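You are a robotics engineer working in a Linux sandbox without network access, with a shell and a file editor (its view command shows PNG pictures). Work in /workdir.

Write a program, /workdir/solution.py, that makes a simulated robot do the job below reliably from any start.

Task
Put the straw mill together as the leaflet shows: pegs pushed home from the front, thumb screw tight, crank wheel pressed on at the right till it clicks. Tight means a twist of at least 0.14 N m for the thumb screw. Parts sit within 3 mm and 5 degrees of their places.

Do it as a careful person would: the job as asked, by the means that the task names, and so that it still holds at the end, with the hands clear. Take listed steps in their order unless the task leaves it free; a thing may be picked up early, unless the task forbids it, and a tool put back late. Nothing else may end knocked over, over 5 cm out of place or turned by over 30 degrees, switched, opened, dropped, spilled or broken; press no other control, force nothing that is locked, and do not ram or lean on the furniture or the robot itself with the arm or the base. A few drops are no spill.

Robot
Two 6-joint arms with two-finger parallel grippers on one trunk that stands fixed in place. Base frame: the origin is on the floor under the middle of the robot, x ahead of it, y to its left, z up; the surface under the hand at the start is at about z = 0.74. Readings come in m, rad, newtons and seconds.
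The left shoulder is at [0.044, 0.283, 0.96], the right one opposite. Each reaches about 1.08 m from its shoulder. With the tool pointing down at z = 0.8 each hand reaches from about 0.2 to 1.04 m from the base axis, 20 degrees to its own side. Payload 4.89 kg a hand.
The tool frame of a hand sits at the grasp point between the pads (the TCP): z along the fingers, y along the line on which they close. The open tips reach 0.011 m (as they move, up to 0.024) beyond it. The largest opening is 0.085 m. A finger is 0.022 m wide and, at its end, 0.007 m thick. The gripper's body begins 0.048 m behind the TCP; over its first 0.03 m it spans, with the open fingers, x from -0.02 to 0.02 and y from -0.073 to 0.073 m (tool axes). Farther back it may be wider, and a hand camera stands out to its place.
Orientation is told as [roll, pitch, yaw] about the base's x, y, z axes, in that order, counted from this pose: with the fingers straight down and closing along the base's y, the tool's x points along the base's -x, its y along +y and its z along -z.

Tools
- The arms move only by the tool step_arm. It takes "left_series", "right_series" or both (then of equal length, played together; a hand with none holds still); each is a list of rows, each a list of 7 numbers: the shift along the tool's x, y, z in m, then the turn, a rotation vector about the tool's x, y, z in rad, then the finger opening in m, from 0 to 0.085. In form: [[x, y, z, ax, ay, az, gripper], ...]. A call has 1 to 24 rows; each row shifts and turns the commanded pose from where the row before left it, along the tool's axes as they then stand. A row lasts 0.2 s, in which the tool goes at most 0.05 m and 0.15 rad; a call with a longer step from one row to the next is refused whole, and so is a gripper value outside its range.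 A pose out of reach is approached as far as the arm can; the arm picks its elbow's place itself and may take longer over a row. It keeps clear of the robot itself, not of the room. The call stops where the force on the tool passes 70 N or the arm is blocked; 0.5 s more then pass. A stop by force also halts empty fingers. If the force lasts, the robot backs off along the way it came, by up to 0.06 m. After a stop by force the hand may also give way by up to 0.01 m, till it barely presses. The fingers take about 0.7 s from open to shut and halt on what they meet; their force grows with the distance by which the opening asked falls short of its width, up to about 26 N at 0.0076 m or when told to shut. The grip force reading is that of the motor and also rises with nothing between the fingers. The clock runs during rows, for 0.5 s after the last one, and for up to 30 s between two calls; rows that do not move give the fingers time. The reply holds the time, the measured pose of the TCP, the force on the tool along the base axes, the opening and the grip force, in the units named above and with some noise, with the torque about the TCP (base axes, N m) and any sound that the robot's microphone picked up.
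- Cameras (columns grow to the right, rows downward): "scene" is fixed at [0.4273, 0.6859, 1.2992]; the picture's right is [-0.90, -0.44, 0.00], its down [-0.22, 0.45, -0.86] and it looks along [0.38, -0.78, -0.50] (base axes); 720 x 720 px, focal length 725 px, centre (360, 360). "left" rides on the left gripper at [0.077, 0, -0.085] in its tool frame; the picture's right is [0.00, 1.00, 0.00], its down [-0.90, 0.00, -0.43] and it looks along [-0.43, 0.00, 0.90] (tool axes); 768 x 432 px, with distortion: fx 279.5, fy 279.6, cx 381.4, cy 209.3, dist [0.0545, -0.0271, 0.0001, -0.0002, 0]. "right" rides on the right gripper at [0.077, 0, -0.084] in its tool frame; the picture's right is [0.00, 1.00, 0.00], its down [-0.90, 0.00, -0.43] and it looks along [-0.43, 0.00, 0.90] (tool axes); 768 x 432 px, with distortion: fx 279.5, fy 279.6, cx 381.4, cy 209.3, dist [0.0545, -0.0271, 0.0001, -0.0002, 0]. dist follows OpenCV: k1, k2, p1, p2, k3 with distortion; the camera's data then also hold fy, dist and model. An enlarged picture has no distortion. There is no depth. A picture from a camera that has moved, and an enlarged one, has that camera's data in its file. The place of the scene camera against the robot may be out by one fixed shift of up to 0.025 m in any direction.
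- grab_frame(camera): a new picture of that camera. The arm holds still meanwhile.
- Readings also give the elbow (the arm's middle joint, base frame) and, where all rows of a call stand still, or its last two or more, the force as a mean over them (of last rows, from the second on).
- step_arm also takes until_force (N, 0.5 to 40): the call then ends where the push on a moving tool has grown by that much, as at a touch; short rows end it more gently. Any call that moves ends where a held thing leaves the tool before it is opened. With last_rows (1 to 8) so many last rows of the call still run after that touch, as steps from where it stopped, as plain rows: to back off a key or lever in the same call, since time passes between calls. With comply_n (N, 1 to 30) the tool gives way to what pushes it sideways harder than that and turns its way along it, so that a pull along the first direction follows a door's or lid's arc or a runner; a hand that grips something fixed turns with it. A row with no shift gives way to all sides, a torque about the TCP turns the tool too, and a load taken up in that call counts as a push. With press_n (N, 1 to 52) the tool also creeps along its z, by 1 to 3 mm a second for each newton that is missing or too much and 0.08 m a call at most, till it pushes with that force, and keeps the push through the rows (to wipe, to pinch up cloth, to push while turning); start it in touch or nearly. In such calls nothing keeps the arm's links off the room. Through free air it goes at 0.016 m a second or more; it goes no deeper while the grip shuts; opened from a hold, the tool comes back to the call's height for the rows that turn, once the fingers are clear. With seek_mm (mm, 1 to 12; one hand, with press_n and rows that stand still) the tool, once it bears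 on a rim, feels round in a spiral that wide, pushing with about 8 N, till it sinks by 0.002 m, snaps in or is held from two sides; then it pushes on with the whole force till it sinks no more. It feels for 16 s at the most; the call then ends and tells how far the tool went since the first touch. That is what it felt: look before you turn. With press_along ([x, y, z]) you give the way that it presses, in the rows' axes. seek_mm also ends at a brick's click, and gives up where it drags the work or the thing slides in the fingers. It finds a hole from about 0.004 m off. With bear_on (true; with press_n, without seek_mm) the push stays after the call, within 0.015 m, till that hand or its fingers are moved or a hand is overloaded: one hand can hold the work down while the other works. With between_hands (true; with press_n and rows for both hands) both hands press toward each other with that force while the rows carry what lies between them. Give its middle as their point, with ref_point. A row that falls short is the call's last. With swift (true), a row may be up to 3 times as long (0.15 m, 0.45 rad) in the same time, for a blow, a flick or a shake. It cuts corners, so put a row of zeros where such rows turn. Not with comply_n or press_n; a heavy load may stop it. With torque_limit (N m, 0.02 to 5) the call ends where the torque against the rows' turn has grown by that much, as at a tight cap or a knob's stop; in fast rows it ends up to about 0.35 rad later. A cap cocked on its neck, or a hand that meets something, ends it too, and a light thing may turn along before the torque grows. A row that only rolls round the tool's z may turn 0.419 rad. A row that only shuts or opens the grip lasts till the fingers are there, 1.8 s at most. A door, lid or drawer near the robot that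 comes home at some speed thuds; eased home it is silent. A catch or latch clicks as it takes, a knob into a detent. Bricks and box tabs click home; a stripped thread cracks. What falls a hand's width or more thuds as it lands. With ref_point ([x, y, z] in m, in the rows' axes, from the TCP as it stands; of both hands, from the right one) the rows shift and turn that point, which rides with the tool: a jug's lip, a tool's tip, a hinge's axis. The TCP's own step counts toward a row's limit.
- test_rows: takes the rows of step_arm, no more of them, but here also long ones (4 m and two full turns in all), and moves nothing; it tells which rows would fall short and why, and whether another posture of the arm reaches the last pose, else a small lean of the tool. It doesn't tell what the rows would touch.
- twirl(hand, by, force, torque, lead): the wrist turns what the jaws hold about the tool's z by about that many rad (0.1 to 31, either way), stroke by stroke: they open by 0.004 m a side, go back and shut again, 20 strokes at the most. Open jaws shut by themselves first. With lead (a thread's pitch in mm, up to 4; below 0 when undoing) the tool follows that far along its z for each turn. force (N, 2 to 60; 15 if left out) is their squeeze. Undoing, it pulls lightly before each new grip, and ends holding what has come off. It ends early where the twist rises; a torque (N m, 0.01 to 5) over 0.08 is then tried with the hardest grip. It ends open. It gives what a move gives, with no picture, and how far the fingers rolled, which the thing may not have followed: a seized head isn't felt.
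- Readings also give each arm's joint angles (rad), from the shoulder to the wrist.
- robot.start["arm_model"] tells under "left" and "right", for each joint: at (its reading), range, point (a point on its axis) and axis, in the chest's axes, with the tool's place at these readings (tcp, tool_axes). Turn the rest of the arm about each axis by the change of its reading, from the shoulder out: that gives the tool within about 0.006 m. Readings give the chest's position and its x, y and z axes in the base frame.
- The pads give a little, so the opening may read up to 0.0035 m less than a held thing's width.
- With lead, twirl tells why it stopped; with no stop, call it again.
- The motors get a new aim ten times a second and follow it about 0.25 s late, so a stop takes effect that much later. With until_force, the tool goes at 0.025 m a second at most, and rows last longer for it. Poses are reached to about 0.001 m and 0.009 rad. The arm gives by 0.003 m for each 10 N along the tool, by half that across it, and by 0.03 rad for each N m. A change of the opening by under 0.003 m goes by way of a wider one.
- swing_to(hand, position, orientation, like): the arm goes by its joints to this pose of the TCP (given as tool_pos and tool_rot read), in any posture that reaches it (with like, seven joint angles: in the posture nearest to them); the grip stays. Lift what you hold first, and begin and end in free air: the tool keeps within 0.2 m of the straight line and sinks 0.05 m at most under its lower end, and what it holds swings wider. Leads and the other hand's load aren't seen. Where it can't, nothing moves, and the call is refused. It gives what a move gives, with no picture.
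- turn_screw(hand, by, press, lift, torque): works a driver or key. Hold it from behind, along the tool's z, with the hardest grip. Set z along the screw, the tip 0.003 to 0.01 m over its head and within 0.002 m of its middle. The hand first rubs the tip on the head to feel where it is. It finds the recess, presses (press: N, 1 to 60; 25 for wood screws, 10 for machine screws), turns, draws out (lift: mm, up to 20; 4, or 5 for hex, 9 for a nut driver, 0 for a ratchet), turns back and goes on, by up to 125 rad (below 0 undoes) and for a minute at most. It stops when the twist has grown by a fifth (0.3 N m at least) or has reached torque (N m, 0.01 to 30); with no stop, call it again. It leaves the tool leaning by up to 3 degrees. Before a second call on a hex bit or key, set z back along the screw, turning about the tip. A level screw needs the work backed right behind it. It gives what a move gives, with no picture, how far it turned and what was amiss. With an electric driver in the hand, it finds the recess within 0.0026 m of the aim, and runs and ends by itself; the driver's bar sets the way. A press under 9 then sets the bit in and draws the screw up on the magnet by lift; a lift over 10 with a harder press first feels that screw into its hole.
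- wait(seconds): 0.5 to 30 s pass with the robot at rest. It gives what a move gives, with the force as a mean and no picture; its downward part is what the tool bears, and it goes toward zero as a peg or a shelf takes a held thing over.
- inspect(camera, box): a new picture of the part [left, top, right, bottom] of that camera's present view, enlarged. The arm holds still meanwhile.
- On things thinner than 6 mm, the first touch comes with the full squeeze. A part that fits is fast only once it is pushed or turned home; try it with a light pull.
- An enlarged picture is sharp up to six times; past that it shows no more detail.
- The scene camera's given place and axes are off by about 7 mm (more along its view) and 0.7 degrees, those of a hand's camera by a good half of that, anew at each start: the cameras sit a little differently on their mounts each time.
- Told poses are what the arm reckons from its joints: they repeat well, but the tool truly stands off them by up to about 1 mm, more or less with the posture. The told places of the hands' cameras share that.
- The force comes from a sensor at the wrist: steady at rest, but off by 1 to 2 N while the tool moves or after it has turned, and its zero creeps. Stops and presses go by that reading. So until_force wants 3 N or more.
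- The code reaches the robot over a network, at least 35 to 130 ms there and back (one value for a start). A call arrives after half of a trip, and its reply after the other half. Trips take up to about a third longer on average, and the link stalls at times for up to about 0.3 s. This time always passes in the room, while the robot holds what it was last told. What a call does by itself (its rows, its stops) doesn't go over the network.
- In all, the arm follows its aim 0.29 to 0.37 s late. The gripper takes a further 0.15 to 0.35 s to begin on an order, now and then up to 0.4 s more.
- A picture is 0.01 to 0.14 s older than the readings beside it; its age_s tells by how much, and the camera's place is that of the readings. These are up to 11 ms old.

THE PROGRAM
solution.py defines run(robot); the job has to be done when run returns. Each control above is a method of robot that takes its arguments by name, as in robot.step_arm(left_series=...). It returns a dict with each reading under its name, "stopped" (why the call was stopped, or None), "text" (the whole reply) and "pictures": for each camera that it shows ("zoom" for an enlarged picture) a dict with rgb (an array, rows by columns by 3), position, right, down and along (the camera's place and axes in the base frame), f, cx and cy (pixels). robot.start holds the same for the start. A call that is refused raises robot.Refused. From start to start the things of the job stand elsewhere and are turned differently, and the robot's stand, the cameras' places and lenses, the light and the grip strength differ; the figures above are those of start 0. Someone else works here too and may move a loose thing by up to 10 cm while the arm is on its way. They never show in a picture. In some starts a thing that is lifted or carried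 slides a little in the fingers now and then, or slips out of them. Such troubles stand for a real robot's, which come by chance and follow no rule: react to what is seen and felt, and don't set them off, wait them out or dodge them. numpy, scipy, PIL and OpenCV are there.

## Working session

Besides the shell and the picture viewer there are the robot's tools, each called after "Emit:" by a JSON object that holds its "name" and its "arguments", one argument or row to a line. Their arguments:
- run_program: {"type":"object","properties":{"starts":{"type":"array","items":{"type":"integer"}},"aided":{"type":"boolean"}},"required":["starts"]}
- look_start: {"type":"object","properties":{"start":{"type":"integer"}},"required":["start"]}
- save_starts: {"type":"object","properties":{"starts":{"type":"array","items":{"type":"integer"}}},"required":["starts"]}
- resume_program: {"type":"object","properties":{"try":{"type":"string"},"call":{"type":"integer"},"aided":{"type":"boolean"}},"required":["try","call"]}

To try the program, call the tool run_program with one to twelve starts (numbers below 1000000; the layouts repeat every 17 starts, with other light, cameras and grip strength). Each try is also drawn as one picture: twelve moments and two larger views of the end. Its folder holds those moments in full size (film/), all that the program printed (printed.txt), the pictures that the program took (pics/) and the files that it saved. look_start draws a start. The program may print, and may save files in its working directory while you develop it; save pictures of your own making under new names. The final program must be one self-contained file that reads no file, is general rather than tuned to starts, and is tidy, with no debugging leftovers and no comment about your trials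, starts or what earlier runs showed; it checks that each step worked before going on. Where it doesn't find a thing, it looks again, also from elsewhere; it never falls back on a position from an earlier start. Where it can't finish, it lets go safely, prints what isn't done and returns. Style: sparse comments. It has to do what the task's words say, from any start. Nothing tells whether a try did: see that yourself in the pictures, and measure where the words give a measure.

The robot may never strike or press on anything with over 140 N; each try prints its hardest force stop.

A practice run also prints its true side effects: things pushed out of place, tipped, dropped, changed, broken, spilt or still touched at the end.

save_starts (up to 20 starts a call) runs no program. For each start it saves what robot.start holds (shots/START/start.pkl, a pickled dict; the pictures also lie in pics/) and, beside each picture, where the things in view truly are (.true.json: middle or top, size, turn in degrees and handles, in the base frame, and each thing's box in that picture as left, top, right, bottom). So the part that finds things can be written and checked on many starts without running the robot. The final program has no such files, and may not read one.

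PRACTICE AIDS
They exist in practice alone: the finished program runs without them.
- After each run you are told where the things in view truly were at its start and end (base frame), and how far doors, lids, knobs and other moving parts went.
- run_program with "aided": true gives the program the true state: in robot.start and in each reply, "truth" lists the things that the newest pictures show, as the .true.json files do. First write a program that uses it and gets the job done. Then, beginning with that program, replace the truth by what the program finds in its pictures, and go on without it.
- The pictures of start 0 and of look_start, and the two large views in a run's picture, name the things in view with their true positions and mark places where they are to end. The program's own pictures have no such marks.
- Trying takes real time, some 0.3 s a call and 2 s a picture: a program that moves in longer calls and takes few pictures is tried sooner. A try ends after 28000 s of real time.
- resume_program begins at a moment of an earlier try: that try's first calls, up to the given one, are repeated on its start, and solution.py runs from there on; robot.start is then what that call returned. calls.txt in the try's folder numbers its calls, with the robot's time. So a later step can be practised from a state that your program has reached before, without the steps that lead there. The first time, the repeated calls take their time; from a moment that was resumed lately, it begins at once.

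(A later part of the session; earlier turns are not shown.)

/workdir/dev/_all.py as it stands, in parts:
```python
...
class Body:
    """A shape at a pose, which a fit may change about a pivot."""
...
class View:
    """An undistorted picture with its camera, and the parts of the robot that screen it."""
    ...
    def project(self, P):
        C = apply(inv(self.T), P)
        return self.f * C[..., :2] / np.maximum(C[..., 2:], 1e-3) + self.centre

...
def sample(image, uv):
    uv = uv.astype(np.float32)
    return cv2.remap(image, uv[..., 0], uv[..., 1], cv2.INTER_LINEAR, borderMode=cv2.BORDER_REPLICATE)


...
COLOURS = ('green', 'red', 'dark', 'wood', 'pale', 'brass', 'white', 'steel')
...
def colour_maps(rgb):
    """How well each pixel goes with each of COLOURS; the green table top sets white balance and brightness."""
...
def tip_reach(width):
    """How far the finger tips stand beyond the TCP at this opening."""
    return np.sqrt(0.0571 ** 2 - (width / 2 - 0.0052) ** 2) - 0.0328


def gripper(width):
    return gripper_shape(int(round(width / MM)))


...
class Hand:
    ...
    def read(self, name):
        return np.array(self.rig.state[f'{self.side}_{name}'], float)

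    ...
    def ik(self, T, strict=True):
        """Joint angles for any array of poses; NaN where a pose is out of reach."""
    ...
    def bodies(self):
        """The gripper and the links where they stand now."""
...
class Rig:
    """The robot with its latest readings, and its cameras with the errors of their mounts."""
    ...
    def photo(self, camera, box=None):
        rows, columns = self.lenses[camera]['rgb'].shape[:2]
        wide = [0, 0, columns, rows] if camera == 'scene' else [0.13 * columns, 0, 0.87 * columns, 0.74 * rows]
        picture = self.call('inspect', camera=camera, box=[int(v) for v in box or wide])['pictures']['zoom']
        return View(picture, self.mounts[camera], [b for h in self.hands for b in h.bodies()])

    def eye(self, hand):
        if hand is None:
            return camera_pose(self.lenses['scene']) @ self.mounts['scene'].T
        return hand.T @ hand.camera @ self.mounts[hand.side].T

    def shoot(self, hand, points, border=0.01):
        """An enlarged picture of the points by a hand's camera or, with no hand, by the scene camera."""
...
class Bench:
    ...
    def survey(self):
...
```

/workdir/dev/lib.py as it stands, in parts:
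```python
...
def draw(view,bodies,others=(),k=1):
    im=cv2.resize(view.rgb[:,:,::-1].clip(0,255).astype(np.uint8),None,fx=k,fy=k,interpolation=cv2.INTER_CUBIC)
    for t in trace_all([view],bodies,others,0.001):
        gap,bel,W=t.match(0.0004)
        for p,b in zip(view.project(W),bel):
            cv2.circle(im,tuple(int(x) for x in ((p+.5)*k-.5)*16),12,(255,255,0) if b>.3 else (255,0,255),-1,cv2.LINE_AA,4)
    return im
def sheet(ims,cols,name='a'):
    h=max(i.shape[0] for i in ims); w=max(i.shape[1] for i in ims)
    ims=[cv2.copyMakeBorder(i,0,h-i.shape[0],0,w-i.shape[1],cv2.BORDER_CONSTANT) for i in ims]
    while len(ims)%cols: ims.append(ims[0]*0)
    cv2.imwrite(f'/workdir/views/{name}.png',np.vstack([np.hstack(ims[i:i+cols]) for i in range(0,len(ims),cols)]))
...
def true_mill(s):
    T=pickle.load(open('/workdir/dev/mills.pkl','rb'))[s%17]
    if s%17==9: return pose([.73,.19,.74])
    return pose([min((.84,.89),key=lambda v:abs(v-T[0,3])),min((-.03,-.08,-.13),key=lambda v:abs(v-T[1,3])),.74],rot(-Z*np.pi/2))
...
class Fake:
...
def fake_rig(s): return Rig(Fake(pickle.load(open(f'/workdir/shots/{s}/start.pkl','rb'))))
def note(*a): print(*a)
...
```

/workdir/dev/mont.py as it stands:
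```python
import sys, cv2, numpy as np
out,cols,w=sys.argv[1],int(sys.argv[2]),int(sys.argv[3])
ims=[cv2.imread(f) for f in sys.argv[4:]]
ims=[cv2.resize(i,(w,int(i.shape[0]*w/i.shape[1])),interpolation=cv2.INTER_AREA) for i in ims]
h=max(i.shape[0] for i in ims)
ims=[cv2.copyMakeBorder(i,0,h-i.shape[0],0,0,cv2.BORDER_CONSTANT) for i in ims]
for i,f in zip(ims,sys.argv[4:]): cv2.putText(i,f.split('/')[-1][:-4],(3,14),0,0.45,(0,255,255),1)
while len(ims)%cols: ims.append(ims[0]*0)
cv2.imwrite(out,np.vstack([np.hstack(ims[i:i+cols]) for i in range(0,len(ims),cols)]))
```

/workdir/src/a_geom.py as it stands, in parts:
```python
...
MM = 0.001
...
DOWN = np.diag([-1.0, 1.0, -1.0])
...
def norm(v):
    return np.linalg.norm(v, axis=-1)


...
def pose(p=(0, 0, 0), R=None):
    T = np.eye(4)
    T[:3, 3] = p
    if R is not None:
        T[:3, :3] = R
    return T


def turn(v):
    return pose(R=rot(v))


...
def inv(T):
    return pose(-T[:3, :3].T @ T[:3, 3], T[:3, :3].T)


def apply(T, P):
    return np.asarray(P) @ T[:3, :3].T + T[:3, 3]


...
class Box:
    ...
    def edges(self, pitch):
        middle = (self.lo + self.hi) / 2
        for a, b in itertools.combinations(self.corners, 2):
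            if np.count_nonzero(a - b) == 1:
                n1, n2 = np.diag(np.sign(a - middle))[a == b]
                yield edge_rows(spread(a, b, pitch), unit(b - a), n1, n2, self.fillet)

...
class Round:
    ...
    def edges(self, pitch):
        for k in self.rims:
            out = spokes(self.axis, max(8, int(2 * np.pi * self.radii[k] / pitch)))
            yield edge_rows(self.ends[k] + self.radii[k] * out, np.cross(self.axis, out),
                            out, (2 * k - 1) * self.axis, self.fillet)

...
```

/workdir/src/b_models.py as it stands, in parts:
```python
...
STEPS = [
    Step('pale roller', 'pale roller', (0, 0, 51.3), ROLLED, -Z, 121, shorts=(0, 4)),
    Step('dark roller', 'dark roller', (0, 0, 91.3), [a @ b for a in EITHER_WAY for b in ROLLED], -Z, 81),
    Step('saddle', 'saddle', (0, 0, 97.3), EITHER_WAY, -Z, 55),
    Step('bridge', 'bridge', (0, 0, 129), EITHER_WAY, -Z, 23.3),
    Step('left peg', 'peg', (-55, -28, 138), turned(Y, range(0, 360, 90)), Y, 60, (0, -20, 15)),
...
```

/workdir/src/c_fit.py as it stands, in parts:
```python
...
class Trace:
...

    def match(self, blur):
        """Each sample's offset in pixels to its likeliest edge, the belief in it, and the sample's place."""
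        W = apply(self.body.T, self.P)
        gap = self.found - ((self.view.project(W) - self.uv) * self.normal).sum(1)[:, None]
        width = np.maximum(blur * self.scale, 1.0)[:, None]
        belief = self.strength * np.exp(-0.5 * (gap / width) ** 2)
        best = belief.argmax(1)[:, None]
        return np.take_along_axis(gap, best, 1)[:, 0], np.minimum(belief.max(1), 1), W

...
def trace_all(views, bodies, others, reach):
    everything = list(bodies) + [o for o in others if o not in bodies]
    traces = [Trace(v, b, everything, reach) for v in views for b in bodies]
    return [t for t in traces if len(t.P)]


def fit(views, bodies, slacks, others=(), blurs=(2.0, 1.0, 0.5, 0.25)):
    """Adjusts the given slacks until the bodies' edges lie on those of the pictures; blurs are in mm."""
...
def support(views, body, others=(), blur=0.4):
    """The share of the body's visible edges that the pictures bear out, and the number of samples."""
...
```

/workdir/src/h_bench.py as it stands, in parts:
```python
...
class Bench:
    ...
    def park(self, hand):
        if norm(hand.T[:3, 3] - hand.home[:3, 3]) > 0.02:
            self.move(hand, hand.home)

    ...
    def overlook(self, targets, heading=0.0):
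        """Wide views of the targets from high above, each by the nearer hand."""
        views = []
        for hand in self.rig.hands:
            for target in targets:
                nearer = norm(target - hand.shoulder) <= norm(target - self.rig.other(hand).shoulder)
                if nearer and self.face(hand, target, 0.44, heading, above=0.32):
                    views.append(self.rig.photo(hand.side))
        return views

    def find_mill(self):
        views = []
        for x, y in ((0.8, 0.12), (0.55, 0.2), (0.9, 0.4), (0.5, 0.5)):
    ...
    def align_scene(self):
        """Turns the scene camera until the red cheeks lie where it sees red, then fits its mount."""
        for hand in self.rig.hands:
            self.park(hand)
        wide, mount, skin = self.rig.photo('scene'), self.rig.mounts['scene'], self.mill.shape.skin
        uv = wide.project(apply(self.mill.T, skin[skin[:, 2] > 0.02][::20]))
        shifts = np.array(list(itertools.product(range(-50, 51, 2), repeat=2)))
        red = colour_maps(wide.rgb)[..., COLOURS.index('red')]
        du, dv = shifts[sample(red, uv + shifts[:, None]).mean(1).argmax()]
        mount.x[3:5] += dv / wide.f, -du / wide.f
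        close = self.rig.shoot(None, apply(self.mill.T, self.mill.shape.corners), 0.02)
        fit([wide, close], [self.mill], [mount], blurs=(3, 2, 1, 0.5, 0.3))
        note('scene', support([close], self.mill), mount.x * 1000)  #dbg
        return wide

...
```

Emit:
{"name": "run_program", "arguments": {
  "starts": [1,2,4,6,8,11,15,16]
}}

```text
start 1: the program ran to its end; ended at 85 s after 44 calls; force stops 0; side effects: none; picture: runs/009_start1/film.png
truly, at the start (base frame, m): long pale roller middle [0.803, 0.136, 0.765], turned 100.0 degrees; short dark roller middle [0.882, 0.152, 0.765], turned 91.0 degrees; brass saddle middle [0.97, 0.299, 0.753], turned -54.0 degrees; beech bridge middle [0.976, -0.217, 0.749], turned 49.0 degrees; locking peg middle [0.738, -0.248, 0.749], turned -104.0 degrees; straw guide middle [0.801, 0.291, 0.75], turned -139.0 degrees; locking peg middle [0.788, -0.321, 0.749], turned -111.0 degrees; straw guide middle [0.989, -0.018, 0.75], turned 81.0 degrees; thumb screw middle [0.811, -0.4, 0.762], turned -63.0 degrees; crank wheel middle [0.705, -0.423, 0.76], turned -34.0 degrees
truly, at the end (base frame, m): long pale roller middle [0.803, 0.136, 0.765], turned 100.0 degrees; short dark roller middle [0.882, 0.152, 0.765], turned 91.0 degrees; brass saddle middle [0.97, 0.299, 0.753], turned -54.0 degrees; beech bridge middle [0.976, -0.217, 0.749], turned 49.0 degrees; locking peg middle [0.738, -0.248, 0.749], turned -104.0 degrees; straw guide middle [0.801, 0.291, 0.75], turned -139.0 degrees; locking peg middle [0.788, -0.321, 0.749], turned -111.0 degrees; straw guide middle [0.989, -0.018, 0.75], turned 81.0 degrees; thumb screw middle [0.811, -0.4, 0.762], turned -63.0 degrees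; crank wheel middle [0.705, -0.423, 0.76], turned -34.0 degrees; roller rest middle [0.842, 0.149, 0.745], turned -85.0 degrees; straw mill leaflet middle [1.163, -0.076, 0.873], turned -86.0 degrees

start 2: the program ran to its end; ended at 80 s after 44 calls; force stops 0; side effects: none; picture: runs/009_start2/film.png
truly, at the start (base frame, m): long pale roller middle [0.824, 0.19, 0.765], turned 78.0 degrees; short dark roller middle [0.904, 0.175, 0.765], turned 68.0 degrees; brass saddle middle [0.69, 0.048, 0.753], turned 2.0 degrees; beech bridge middle [0.681, -0.484, 0.749], turned 179.0 degrees; locking peg middle [0.879, -0.238, 0.749], turned 84.0 degrees; straw guide middle [0.713, 0.222, 0.75], turned -73.0 degrees; locking peg middle [0.697, -0.301, 0.749], turned -63.0 degrees; straw guide middle [0.854, 0.34, 0.75], turned -15.0 degrees; thumb screw middle [0.804, -0.359, 0.766], turned -150.0 degrees; crank wheel middle [0.718, -0.409, 0.76], turned -75.0 degrees; screw block middle [0.804, -0.359, 0.752], turned -60.0 degrees; beaded caul middle [0.71, -0.655, 0.747], turned -90.0 degrees
truly, at the end (base frame, m): long pale roller middle [0.824, 0.19, 0.765], turned 78.0 degrees; short dark roller middle [0.904, 0.175, 0.765], turned 68.0 degrees; brass saddle middle [0.69, 0.048, 0.753], turned 2.0 degrees; beech bridge middle [0.681, -0.484, 0.749], turned 179.0 degrees; locking peg middle [0.879, -0.238, 0.749], turned 84.0 degrees; straw guide middle [0.713, 0.222, 0.75], turned -73.0 degrees; locking peg middle [0.697, -0.301, 0.749], turned -63.0 degrees; straw guide middle [0.854, 0.34, 0.75], turned -15.0 degrees; thumb screw middle [0.804, -0.359, 0.766], turned -150.0 degrees; crank wheel middle [0.718, -0.409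, 0.76], turned -75.0 degrees; straw mill leaflet middle [1.055, -0.148, 0.873], turned -85.0 degrees; roller rest middle [0.865, 0.187, 0.745], turned -108.0 degrees; screw block middle [0.804, -0.359, 0.752], turned -60.0 degrees

start 4: the program ran to its end; ended at 82 s after 44 calls; force stops 0; side effects: none; picture: runs/009_start4/film.png
truly, at the start (base frame, m): long pale roller middle [0.935, 0.154, 0.765], turned 62.0 degrees; short dark roller middle [1.006, 0.117, 0.765], turned 52.0 degrees; brass saddle middle [0.798, 0.093, 0.753], turned -36.0 degrees; beech bridge middle [0.721, -0.126, 0.749], turned 123.0 degrees; locking peg middle [0.772, -0.238, 0.749], turned -75.0 degrees; straw guide middle [0.773, 0.237, 0.75], turned 25.0 degrees; locking peg middle [0.945, -0.223, 0.749], turned -88.0 degrees; straw guide middle [0.878, 0.33, 0.75], turned -2.0 degrees; thumb screw middle [0.883, -0.425, 0.766], turned -165.0 degrees; crank wheel middle [0.791, -0.463, 0.76], turned -41.0 degrees; beaded caul middle [0.76, -0.655, 0.747], turned -90.0 degrees; screw block middle [0.883, -0.425, 0.752], turned -75.0 degrees
truly, at the end (base frame, m): long pale roller middle [0.935, 0.154, 0.765], turned 62.0 degrees; short dark roller middle [1.006, 0.117, 0.765], turned 52.0 degrees; brass saddle middle [0.798, 0.093, 0.753], turned -36.0 degrees; beech bridge middle [0.721, -0.126, 0.749], turned 123.0 degrees; locking peg middle [0.772, -0.238, 0.749], turned -75.0 degrees; straw guide middle [0.773, 0.237, 0.75], turned 25.0 degrees; locking peg middle [0.945, -0.223, 0.749], turned -88.0 degrees; straw guide middle [0.878, 0.33, 0.75], turned -2.0 degrees; thumb screw middle [0.883, -0.425, 0.766], turned -165.0 degrees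; crank wheel middle [0.791, -0.463, 0.76], turned -41.0 degrees; roller rest middle [0.973, 0.139, 0.745], turned -124.0 degrees; straw mill leaflet middle [1.167, -0.205, 0.873], turned -95.0 degrees

start 6: the program ran to its end; ended at 79 s after 44 calls; force stops 0; side effects: none; picture: runs/009_start6/film.png
truly, at the start (base frame, m): long pale roller middle [0.836, 0.151, 0.765], turned 79.0 degrees; short dark roller middle [0.916, 0.137, 0.765], turned 69.0 degrees; brass saddle middle [0.727, -0.028, 0.753], turned 106.0 degrees; beech bridge middle [1.06, -0.436, 0.749], turned -122.0 degrees; locking peg middle [0.726, -0.215, 0.749], turned 79.0 degrees; straw guide middle [1.05, 0.108, 0.75], turned -74.0 degrees; locking peg middle [0.749, -0.34, 0.749], turned -106.0 degrees; straw guide middle [0.71, 0.176, 0.75], turned 25.0 degrees; thumb screw middle [0.894, -0.409, 0.766], turned -175.0 degrees; crank wheel middle [0.769, -0.435, 0.76], turned -20.0 degrees
truly, at the end (base frame, m): long pale roller middle [0.836, 0.151, 0.765], turned 79.0 degrees; short dark roller middle [0.916, 0.137, 0.765], turned 69.0 degrees; brass saddle middle [0.727, -0.028, 0.753], turned 106.0 degrees; beech bridge middle [1.06, -0.436, 0.749], turned -122.0 degrees; locking peg middle [0.726, -0.215, 0.749], turned 79.0 degrees; straw guide middle [1.05, 0.108, 0.75], turned -74.0 degrees; locking peg middle [0.749, -0.34, 0.749], turned -106.0 degrees; straw guide middle [0.71, 0.176, 0.75], turned 25.0 degrees; thumb screw middle [0.894, -0.409, 0.766], turned -175.0 degrees; crank wheel middle [0.769, -0.435, 0.76], turned -20.0 degrees; roller rest middle [0.877, 0.149, 0.745], turned -107.0 degrees; straw mill leaflet middle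 [1.217, -0.044, 0.873], turned -92.0 degrees; screw block middle [0.894, -0.409, 0.752], turned -85.0 degrees

start 8: the program ran to its end; ended at 78 s after 44 calls; force stops 0; side effects: none; picture: runs/009_start8/film.png
truly, at the start (base frame, m): long pale roller middle [0.78, 0.192, 0.765], turned 64.0 degrees; short dark roller middle [0.853, 0.158, 0.765], turned 55.0 degrees; brass saddle middle [0.739, 0.008, 0.753], turned 103.0 degrees; beech bridge middle [0.957, -0.228, 0.749], turned 102.0 degrees; locking peg middle [0.715, -0.104, 0.749], turned 72.0 degrees; straw guide middle [0.76, 0.337, 0.75], turned -140.0 degrees; locking peg middle [0.839, -0.172, 0.749], turned -105.0 degrees; straw guide middle [0.954, 0.27, 0.75], turned 98.0 degrees; thumb screw middle [0.9, -0.382, 0.762], turned -136.0 degrees; crank wheel middle [0.808, -0.351, 0.76], turned -66.0 degrees; screw block middle [0.927, -0.358, 0.752], turned -78.0 degrees; beaded caul middle [0.76, -0.605, 0.747], turned -90.0 degrees; beaded caul middle [0.852, -0.605, 0.747], turned -90.0 degrees
truly, at the end (base frame, m): long pale roller middle [0.78, 0.192, 0.765], turned 64.0 degrees; short dark roller middle [0.853, 0.158, 0.765], turned 55.0 degrees; brass saddle middle [0.739, 0.008, 0.753], turned 103.0 degrees; beech bridge middle [0.957, -0.228, 0.749], turned 102.0 degrees; locking peg middle [0.715, -0.104, 0.749], turned 72.0 degrees; straw guide middle [0.76, 0.337, 0.75], turned -140.0 degrees; locking peg middle [0.839, -0.172, 0.749], turned -105.0 degrees; straw guide middle [0.954, 0.27, 0.75], turned 98.0 degrees; thumb screw middle [0.9, -0.382, 0.762], turned -136.0 degrees; crank wheel middle [0.808, -0.351, 0.76], turned -66.0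 degrees; roller rest middle [0.819, 0.179, 0.745], turned -121.0 degrees; straw mill leaflet middle [1.193, -0.025, 0.873], turned -89.0 degrees

start 11: the program ran to its end; ended at 84 s after 44 calls; force stops 0; side effects: none; picture: runs/009_start11/film.png
truly, at the start (base frame, m): long pale roller middle [0.814, 0.238, 0.765], turned 97.0 degrees; short dark roller middle [0.893, 0.249, 0.765], turned 87.0 degrees; brass saddle middle [0.913, 0.076, 0.753], turned 167.0 degrees; beech bridge middle [0.934, -0.394, 0.749], turned -154.0 degrees; locking peg middle [0.891, -0.15, 0.749], turned -95.0 degrees; straw guide middle [0.706, 0.066, 0.75], turned -114.0 degrees; locking peg middle [0.746, -0.2, 0.749], turned -93.0 degrees; straw guide middle [0.871, 0.379, 0.75], turned -11.0 degrees; thumb screw middle [0.899, -0.265, 0.766], turned -179.0 degrees; crank wheel middle [0.763, -0.292, 0.76], turned -99.0 degrees; beaded caul middle [0.76, -0.605, 0.747], turned -90.0 degrees; beaded caul middle [0.852, -0.605, 0.747], turned -90.0 degrees; screw block middle [0.899, -0.265, 0.752], turned -89.0 degrees
truly, at the end (base frame, m): long pale roller middle [0.814, 0.238, 0.765], turned 97.0 degrees; short dark roller middle [0.893, 0.249, 0.765], turned 87.0 degrees; brass saddle middle [0.913, 0.076, 0.753], turned 167.0 degrees; beech bridge middle [0.934, -0.394, 0.749], turned -154.0 degrees; locking peg middle [0.891, -0.15, 0.749], turned -95.0 degrees; straw guide middle [0.706, 0.066, 0.75], turned -114.0 degrees; locking peg middle [0.746, -0.2, 0.749], turned -93.0 degrees; straw guide middle [0.871, 0.379, 0.75], turned -11.0 degrees; thumb screw middle [0.899, -0.265, 0.766], turned -179.0 degrees; crank wheel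 middle [0.763, -0.292, 0.76], turned -99.0 degrees; straw mill leaflet middle [1.116, -0.044, 0.873], turned -87.0 degrees; roller rest middle [0.853, 0.248, 0.745], turned -89.0 degrees; screw block middle [0.899, -0.265, 0.752], turned -89.0 degrees

start 15: the program ran to its end; ended at 81 s after 44 calls; force stops 0; side effects: none; picture: runs/009_start15/film.png
truly, at the start (base frame, m): long pale roller middle [0.919, 0.135, 0.765], turned 94.0 degrees; short dark roller middle [0.999, 0.142, 0.765], turned 84.0 degrees; brass saddle middle [0.736, -0.016, 0.753], turned -103.0 degrees; beech bridge middle [1.003, -0.408, 0.749], turned -28.0 degrees; locking peg middle [0.905, -0.221, 0.749], turned -76.0 degrees; straw guide middle [0.913, 0.269, 0.75], turned 170.0 degrees; locking peg middle [0.707, -0.207, 0.749], turned -62.0 degrees; straw guide middle [0.702, 0.13, 0.75], turned 87.0 degrees; thumb screw middle [0.791, -0.39, 0.762], turned 23.0 degrees; crank wheel middle [0.671, -0.35, 0.76], turned -86.0 degrees
truly, at the end (base frame, m): long pale roller middle [0.919, 0.135, 0.765], turned 94.0 degrees; short dark roller middle [0.999, 0.142, 0.765], turned 84.0 degrees; brass saddle middle [0.736, -0.016, 0.753], turned -103.0 degrees; beech bridge middle [1.003, -0.408, 0.749], turned -28.0 degrees; locking peg middle [0.905, -0.221, 0.749], turned -76.0 degrees; straw guide middle [0.913, 0.269, 0.75], turned 170.0 degrees; locking peg middle [0.707, -0.207, 0.749], turned -62.0 degrees; straw guide middle [0.702, 0.13, 0.75], turned 87.0 degrees; thumb screw middle [0.791, -0.39, 0.762], turned 23.0 degrees; crank wheel middle [0.671, -0.35, 0.76], turned -86.0 degrees; roller rest middle [0.959, 0.143, 0.745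], turned -92.0 degrees; straw mill leaflet middle [1.166, -0.071, 0.873], turned -93.0 degrees; screw block middle [0.819, -0.395, 0.752], turned -105.0 degrees

start 16: the program ran to its end; ended at 79 s after 44 calls; force stops 0; side effects: none; picture: runs/009_start16/film.png
truly, at the start (base frame, m): long pale roller middle [0.836, 0.153, 0.765], turned 123.0 degrees; short dark roller middle [0.902, 0.198, 0.765], turned 114.0 degrees; brass saddle middle [0.72, 0.287, 0.753], turned 83.0 degrees; beech bridge middle [0.96, -0.264, 0.749], turned 98.0 degrees; locking peg middle [0.714, -0.094, 0.749], turned 65.0 degrees; straw guide middle [1.004, 0.335, 0.75], turned 108.0 degrees; locking peg middle [0.763, -0.177, 0.749], turned -97.0 degrees; straw guide middle [0.87, 0.327, 0.75], turned 82.0 degrees; thumb screw middle [0.863, -0.356, 0.766], turned -172.0 degrees; crank wheel middle [0.778, -0.358, 0.76], turned 101.0 degrees; screw block middle [0.863, -0.356, 0.752], turned -82.0 degrees; beaded caul middle [0.76, -0.605, 0.747], turned -90.0 degrees
truly, at the end (base frame, m): long pale roller middle [0.836, 0.153, 0.765], turned 123.0 degrees; short dark roller middle [0.902, 0.198, 0.765], turned 114.0 degrees; brass saddle middle [0.72, 0.287, 0.753], turned 83.0 degrees; beech bridge middle [0.96, -0.264, 0.749], turned 98.0 degrees; locking peg middle [0.714, -0.094, 0.749], turned 65.0 degrees; straw guide middle [1.004, 0.335, 0.75], turned 108.0 degrees; locking peg middle [0.763, -0.177, 0.749], turned -97.0 degrees; straw guide middle [0.87, 0.327, 0.75], turned 82.0 degrees; thumb screw middle [0.863, -0.356, 0.766], turned -172.0 degrees; crank wheel middle [0.778, -0.358, 0.76], turned 101.0 degrees; roller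 rest middle [0.867, 0.18, 0.745], turned -62.0 degrees; straw mill leaflet middle [1.206, -0.147, 0.873], turned -92.0 degrees; screw block middle [0.863, -0.356, 0.752], turned -82.0 degrees
```

```bash
cd /workdir; for d in runs/009*; do echo $d $(grep -h -E "scene|leaflet|calib" $d/log.txt | cut -c6-55) $(grep found $d/log.txt | wc -l) $(grep found $d/log.txt | tail -1); done; cd dev; (OMP_NUM_THREADS=1 python p3.py a 009_start{1,2,4,6} > o1.txt 2>&1 &  OMP_NUM_THREADS=1 python p3.py b 009_start{8,11,15,16} > o2.txt 2>&1; wait); cat o1.txt o2.txt; python mont.py ../views/a.png 1 1800 ../views/a.png ../views/b.png
```

```text
runs/009_start1 scene (0.94 1292) [ 7.3 1.6 -3. 2.8 -0.7 - leaflet [1.55, 1.39, 1.48, 1.12, 1.08, 1.16] [ 1.1 calib 0.94 8 [840.3 -80.9 739.7] [ 3.2 -1.4 -2.4 - 11 [44] found pale roller 1.07 [803.8 135.7 764.2]
runs/009_start11 scene (0.91 1187) [-8.9 9.2 -0.1 -6.4 -2. 9.5] leaflet [1.58, 1.26, 1.27, 0.86, 0.91, 1.13] [ 1. calib 0.95 8 [890.5 -29. 739.1] [ 2.3 -4.9 -0.4 11 [44] found pale roller 1.00 [813.8 240.1 763.6]
runs/009_start15 scene (0.37 965) [-17.4 -4.2 14.9 -33.6 -1.3 leaflet [1.29, 0.91, 1.2, 0.86, 1.19, 0.85] [ 1.1 calib 0.95 8 [839.1 -79.6 739.5] [-4. 2.3 -2.8 - 11 [44] found pale roller 1.09 [918.3 135.5 762.7]
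runs/009_start16 scene (0.48 1184) [ 4. 85.8 13.7 79.4 -16.7 leaflet [1.32, 1.29, 0.81, 1.28, 0.82, 1.22] [ 1.1 calib 0.96 8 [890.9 -30.5 739.7] [-3.1 -1.1 0.6 11 [44] found pale roller 1.16 [836.9 153. 763.7]
runs/009_start2 scene (0.55 1209) [ 5.6 19.9 26.3 15.6 -5.1 6.6] leaflet [1.4, 1.11, 0.85, 1.14, 1.31, 0.9] [ 1. - calib 0.94 8 [841. -79. 738.8] [ 1.4 0.6 -3.8 11 [44] found pale roller 1.04 [823.1 192.2 763.7]
runs/009_start4 scene (0.34 1163) [ -7.3 2.5 3.3 -24.3 3.4 leaflet [1.29, 1.22, 0.92, 0.97, 1.19, 0.95] [ 1.1 calib 0.96 8 [889.2 -79.6 740.2] [ 5.5 2.2 3.4 - 11 [44] found pale roller 1.08 [931.8 156. 763.1]
runs/009_start6 scene (0.93 1232) [-14. 2.7 8.7 -9.9 -0.7 - leaflet [1.43, 1.12, 1.04, 1.35, 1.34, 0.74] [ 1.1 calib 0.94 8 [ 891.4 -130.1 739.3] [-1.7 3.6 -0. 11 [44] found dark roller 1.10 [917.2 137.6 762.5]
runs/009_start8 scene (0.95 1189) [-9. 6.6 -0.1 -7.1 4.7 -8. ] leaflet [1.71, 1.61, 1.62, 1.27, 1.2, 1.2] [ 1.1 - calib 0.95 8 [889.5 -29.5 739.7] [ 1.1 -2.3 -1.9 11 [44] found dark roller 1.22 [852.8 159.4 763.8]
1 miss[] err2.3 cr2|sa l3.4 29/30 0s|ba l5.6S 1/0 4s|fr ---- 1s
2 miss[] err3.1 cr2|ri r4.1S 1/0 0s|ba r3.4 5/4 3s|cr r3.8 40/52 0s
Traceback (most recent call last):
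  File "/workdir/dev/p3.py", line 22, in <module>
    _,leg,part=min(legs,key=lambda l:l[0]); b.loose.remove(part)
               ~~~^^^^^^^^^^^^^^^^^^^^^^^^
ValueError: min() iterable argument is empty
8 miss[] err2.1 cr2|sa r3.4 30/30 0s|br r6.2 20/20 0s|ba ---- 6s
11 miss[] err3.4 cr2|sa r12.8S 39/40 1s|ba ---- 6s|cr r3.8 40/50 0s
Traceback (most recent call last):
  File "/workdir/dev/p3.py", line 22, in <module>
    _,leg,part=min(legs,key=lambda l:l[0]); b.loose.remove(part)
               ~~~^^^^^^^^^^^^^^^^^^^^^^^^
ValueError: min() iterable argument is empty
```

View /workdir/views/a.png

```text
read_image /workdir/views/a.png failed: ret.returncode=1, ret.stderr=b'convert: the picture is 1800x5096 pixels; each side may be at most 4096\n'
```

```bash
cd /workdir/dev; sed -i 's/    if s%17==9: return/    if s%17==15: return pose([.84,-.08,.74],rot(-Z*np.pi\/2))\n    if s%17==9: return/' lib.py; cat > s4.py <<'E'
from lib import *
ims=[]
for s in (15,16,2,4):
    start,log=pickle.load(open(f'/workdir/runs/009_start{s}/survey.pkl','rb'))
    rig=Rig(Fake(start)); mill=Body('mill',true_mill(s))
    sc=[l for l in log if l[0]=='scene']; rig.state=sc[0][2]
    wide,close=[View(l[1],rig.mounts['scene'],[b for h in rig.hands for b in h.bodies()]) for l in sc]
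    mount,skin=rig.mounts['scene'],mill.shape.skin
    uv = wide.project(apply(mill.T, skin[skin[:, 2] > 0.02][::20]))
    shifts = np.array(list(itertools.product(range(-50, 51, 2), repeat=2)))
    red = colour_maps(wide.rgb)[..., COLOURS.index('red')]
    du, dv = shifts[sample(red, uv + shifts[:, None]).mean(1).argmax()]
    mount.x[3:5] += dv / wide.f, -du / wide.f
    print(du,dv)
    c=uv.mean(0).astype(int)
    ims+=[cv2.resize(draw(close,[mill]),(400,400)),cv2.resize(cv2.cvtColor((red[c[1]-100:c[1]+100,c[0]-100:c[0]+100]*255).astype(np.uint8),8),(400,400))]
sheet(ims,4)
E
python s4.py
```

```text
10 -26
8 -2
2 -4
2 -18
```

View /workdir/views/a.png

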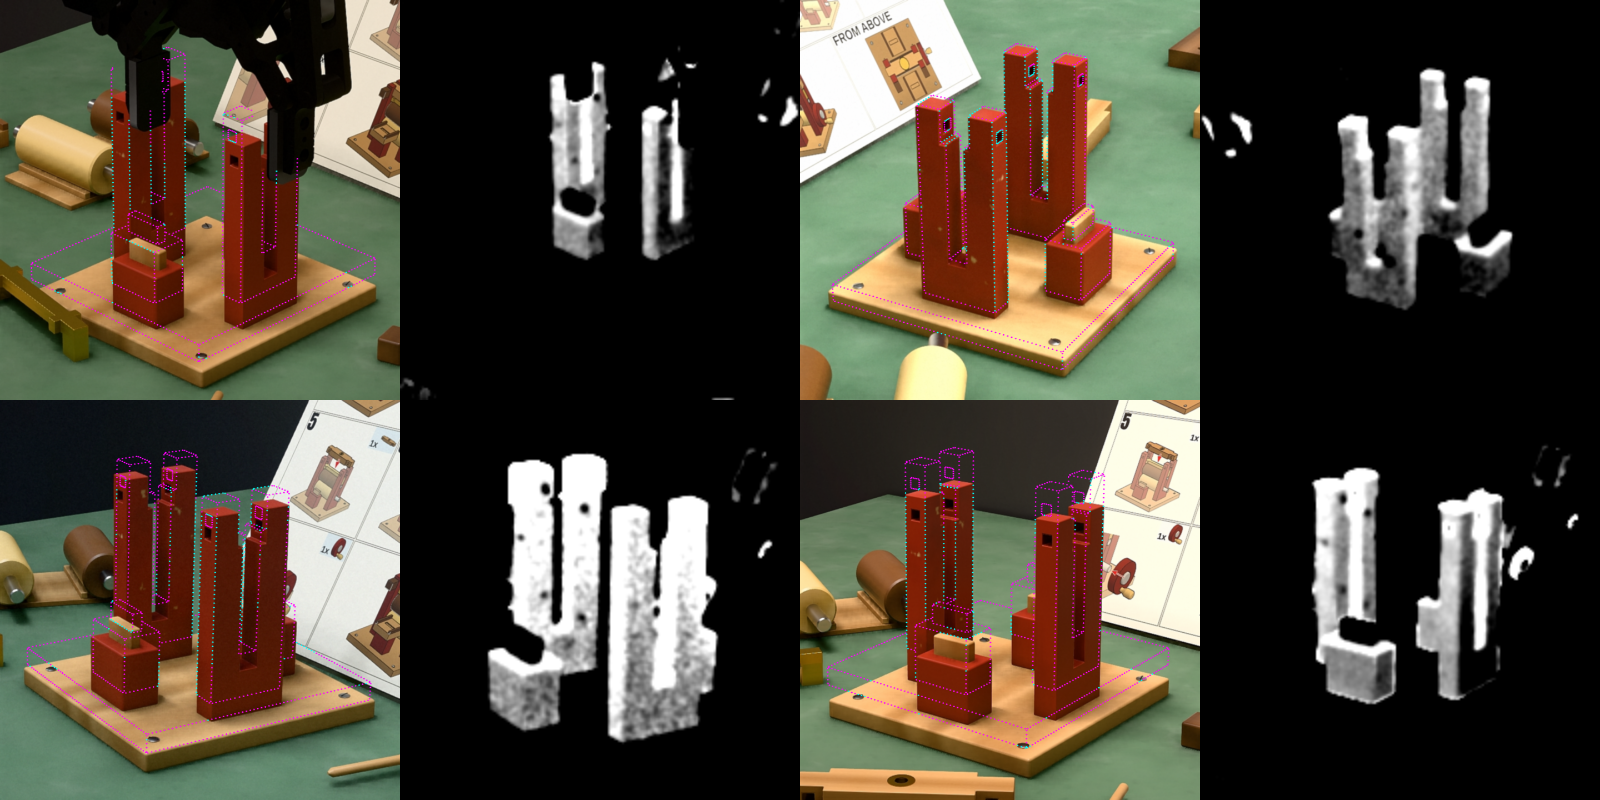

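```bash
cd /workdir && python - <<'E'
p='/workdir/src/c_fit.py'; s=open(p).read()
s=s.replace('''    def match(self, blur):
''','''    def best_shift(self, reach):
        """The shift, of up to so many pixels, that lays the outline on the strongest edges."""
        rgb, uv, normal = self.view.rgb, self.uv[::3], self.normal[::3]
        slopes = [g / (norm(rgb)[..., None] + 40) for g in np.gradient(rgb, axis=(1, 0))]
        shifts = np.array(list(itertools.product(range(-reach, reach + 1), repeat=2)))
        across = sum(sample(g, uv + shifts[:, None]) * n[:, None] for g, n in zip(slopes, normal.T))
        return shifts[np.minimum(norm(across), 0.12).mean(1).argmax()]

    def match(self, blur):
''')
open(p,'w').write(s)
p='/workdir/src/h_bench.py'; s=open(p).read()
a=s.index('        """Turns the scene camera until'); b=s.index("        note('scene'")
s=s[:a]+'''        for hand in self.rig.hands:
            self.park(hand)
        wide, mount = self.rig.photo('scene'), self.rig.mounts['scene']
        for trace in trace_all([wide], [self.mill], [], MM):
            du, dv = trace.best_shift(40)
            mount.x[3:5] += dv / wide.f, -du / wide.f
        close = self.rig.shoot(None, apply(self.mill.T, self.mill.shape.corners), 0.02)
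        fit([wide, close], [self.mill], [mount], blurs=(1.5, 1, 0.5, 0.3))
'''+s[b:]
open(p,'w').write(s)
E
cd dev; cat > s4.py <<'E'
from lib import *
for f in sorted(glob.glob('/workdir/runs/00[89]*')):
    start,log=pickle.load(open(f+'/survey.pkl','rb')); s=int(f.split('start')[1])
    rig=Rig(Fake(start)); mill=Body('mill',true_mill(s))
    sc=[l for l in log if l[0]=='scene']; rig.state=sc[0][2]
    wide,close=[View(l[1],rig.mounts['scene'],[b for h in rig.hands for b in h.bodies()]) for l in sc]
    mount=rig.mounts['scene']
    for trace in trace_all([wide], [mill], [], MM):
        du, dv = trace.best_shift(40)
        mount.x[3:5] += dv / wide.f, -du / wide.f
    fit([wide, close], [mill], [mount], blurs=(1.5, 1, 0.5, 0.3))
    print(s,du,dv,support([close],mill),mount.x*1000,wide.T[:3,3])
E
python s4.py
cat > p2.py <<'E'
from lib import *
B=[Body('mill',np.eye(4))]+[Body(st.kind,(pose(-.022*Z) if st.kind=='screw' else np.eye(4))@st.goals[0]) for st in STEPS[:7]]
P=np.vstack([apply(b.T,b.shape.skin) for b in B]); g=gripper(.062)
h=fake_rig(8).hands[0]; h.limits[2,0]=0.03; M=true_mill(8)
for lean in (14,16,18,20,22,24):
  o=[]
  for sh in (5,10,15,20,25):
    T=pose((0,.0561+sh*MM,.0535+.011+.008))@turn(X*np.radians(lean))@turn(Z*np.radians(90))@pose(R=DOWN)@pose(Z*(.001-tip_reach(.054)))
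    Q=apply(inv(T),P); d=np.array([(s.normals@Q.T-s.offsets[:,None]).max(0).min() for s in g.solids])*1000
    o.append(' '.join(f'{d[k]:4.1f}#{k}' for k in np.argsort(d)[:2])+f' q{h.ik(M@T)[2]:4.2f},{h.ik(M@pose(.018*Z)@T)[2]:4.2f}|')
  print(lean,*o)
E
python p2.py
```

```text
3 -22 -5 (0.926112587346198, 1143) [ 12.22  11.47  -7.27   4.22  14.27 -12.  ] [ 0.04 -1.09  1.14]
9 -9 0 (0.9490566447067346, 1248) [13.1   7.31 -8.7   9.54  0.34 10.03] [ 1.48 -0.04  1.27]
1 -5 2 (0.9442239964211747, 1292) [  6.64   0.67  -2.61   2.83  -0.28 -13.23] [ 0.64 -0.91  1.31]
11 7 -10 (0.9114004872713508, 1187) [-8.38  7.82  0.47 -6.5  -1.65  9.51] [0.4  0.82 1.09]
15 11 -15 (0.9062262141541735, 977) [-17.91  19.72   3.39  -4.06  -0.05   5.05] [-0.3  -1.18  1.55]
16 8 1 (0.9308982487358272, 1191) [ -2.16   6.9   21.33   6.23 -10.12   0.56] [0.43 0.75 1.24]
2 1 7 (0.9486972208193313, 1209) [ 2.72  9.54 20.31 16.21 -2.95  5.81] [ 0.32 -0.88  1.13]
4 2 -3 (0.9382835156168806, 1163) [-7.28  4.33 -3.91  0.3   4.15  5.78] [ 0.1  -0.64  1.13]
6 11 -11 (0.9279048821659627, 1232) [-14.35   2.85   7.05  -9.91  -0.23  -9.92] [0.44 1.   1.23]
8 1 -11 (0.9488422409367568, 1189) [-8.36  5.54  0.05 -7.08  5.18 -7.84] [ 0.29 -1.05  1.31]
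14  1.0#13  1.0#15 q0.21,0.16|  1.0#13  1.0#15 q nan, nan|  1.7#19  3.0#15 q nan, nan| -2.6#19  6.9#20 q nan, nan| -5.6#19  2.1#20 q nan, nan|
16 -1.5#15  0.6#9 q0.35,0.32|  1.0#13  1.0#15 q0.28,0.24|  1.0#15  1.9#12 q0.18,0.11| -0.0#19  4.7#15 q nan, nan| -4.1#19  3.6#20 q nan, nan|
18 -5.0#15 -2.2#10 q0.44,0.42| -0.3#15  1.0#13 q0.39,0.36|  1.0#13  1.0#15 q0.32,0.30|  1.6#15  2.2#19 q0.25,0.21| -1.7#19  4.6#18 q0.13, nan|
20 -8.6#15 -5.2#11 q0.52,0.50| -3.9#15 -0.5#11 q0.47,0.45|  0.8#15  1.0#13 q0.42,0.40|  1.0#15  1.7#12 q0.36,0.34|  1.3#19  2.6#18 q0.30,0.27|
22 -12.2#15 -8.2#11 q0.58,0.57| -7.6#15 -3.6#11 q0.54,0.53| -3.0#15  1.0#13 q0.50,0.48|  1.0#13  1.0#15 q0.45,0.43|  0.6#18  1.0#15 q0.40,0.38|
24 -15.8#15 -8.8#10 q0.64,0.63| -11.3#15 -6.7#10 q0.60,0.59| -6.7#15 -2.1#10 q0.56,0.55| -2.1#15  1.0#13 q0.52,0.51|  1.0#15  1.4#18 q0.47,0.46|
```

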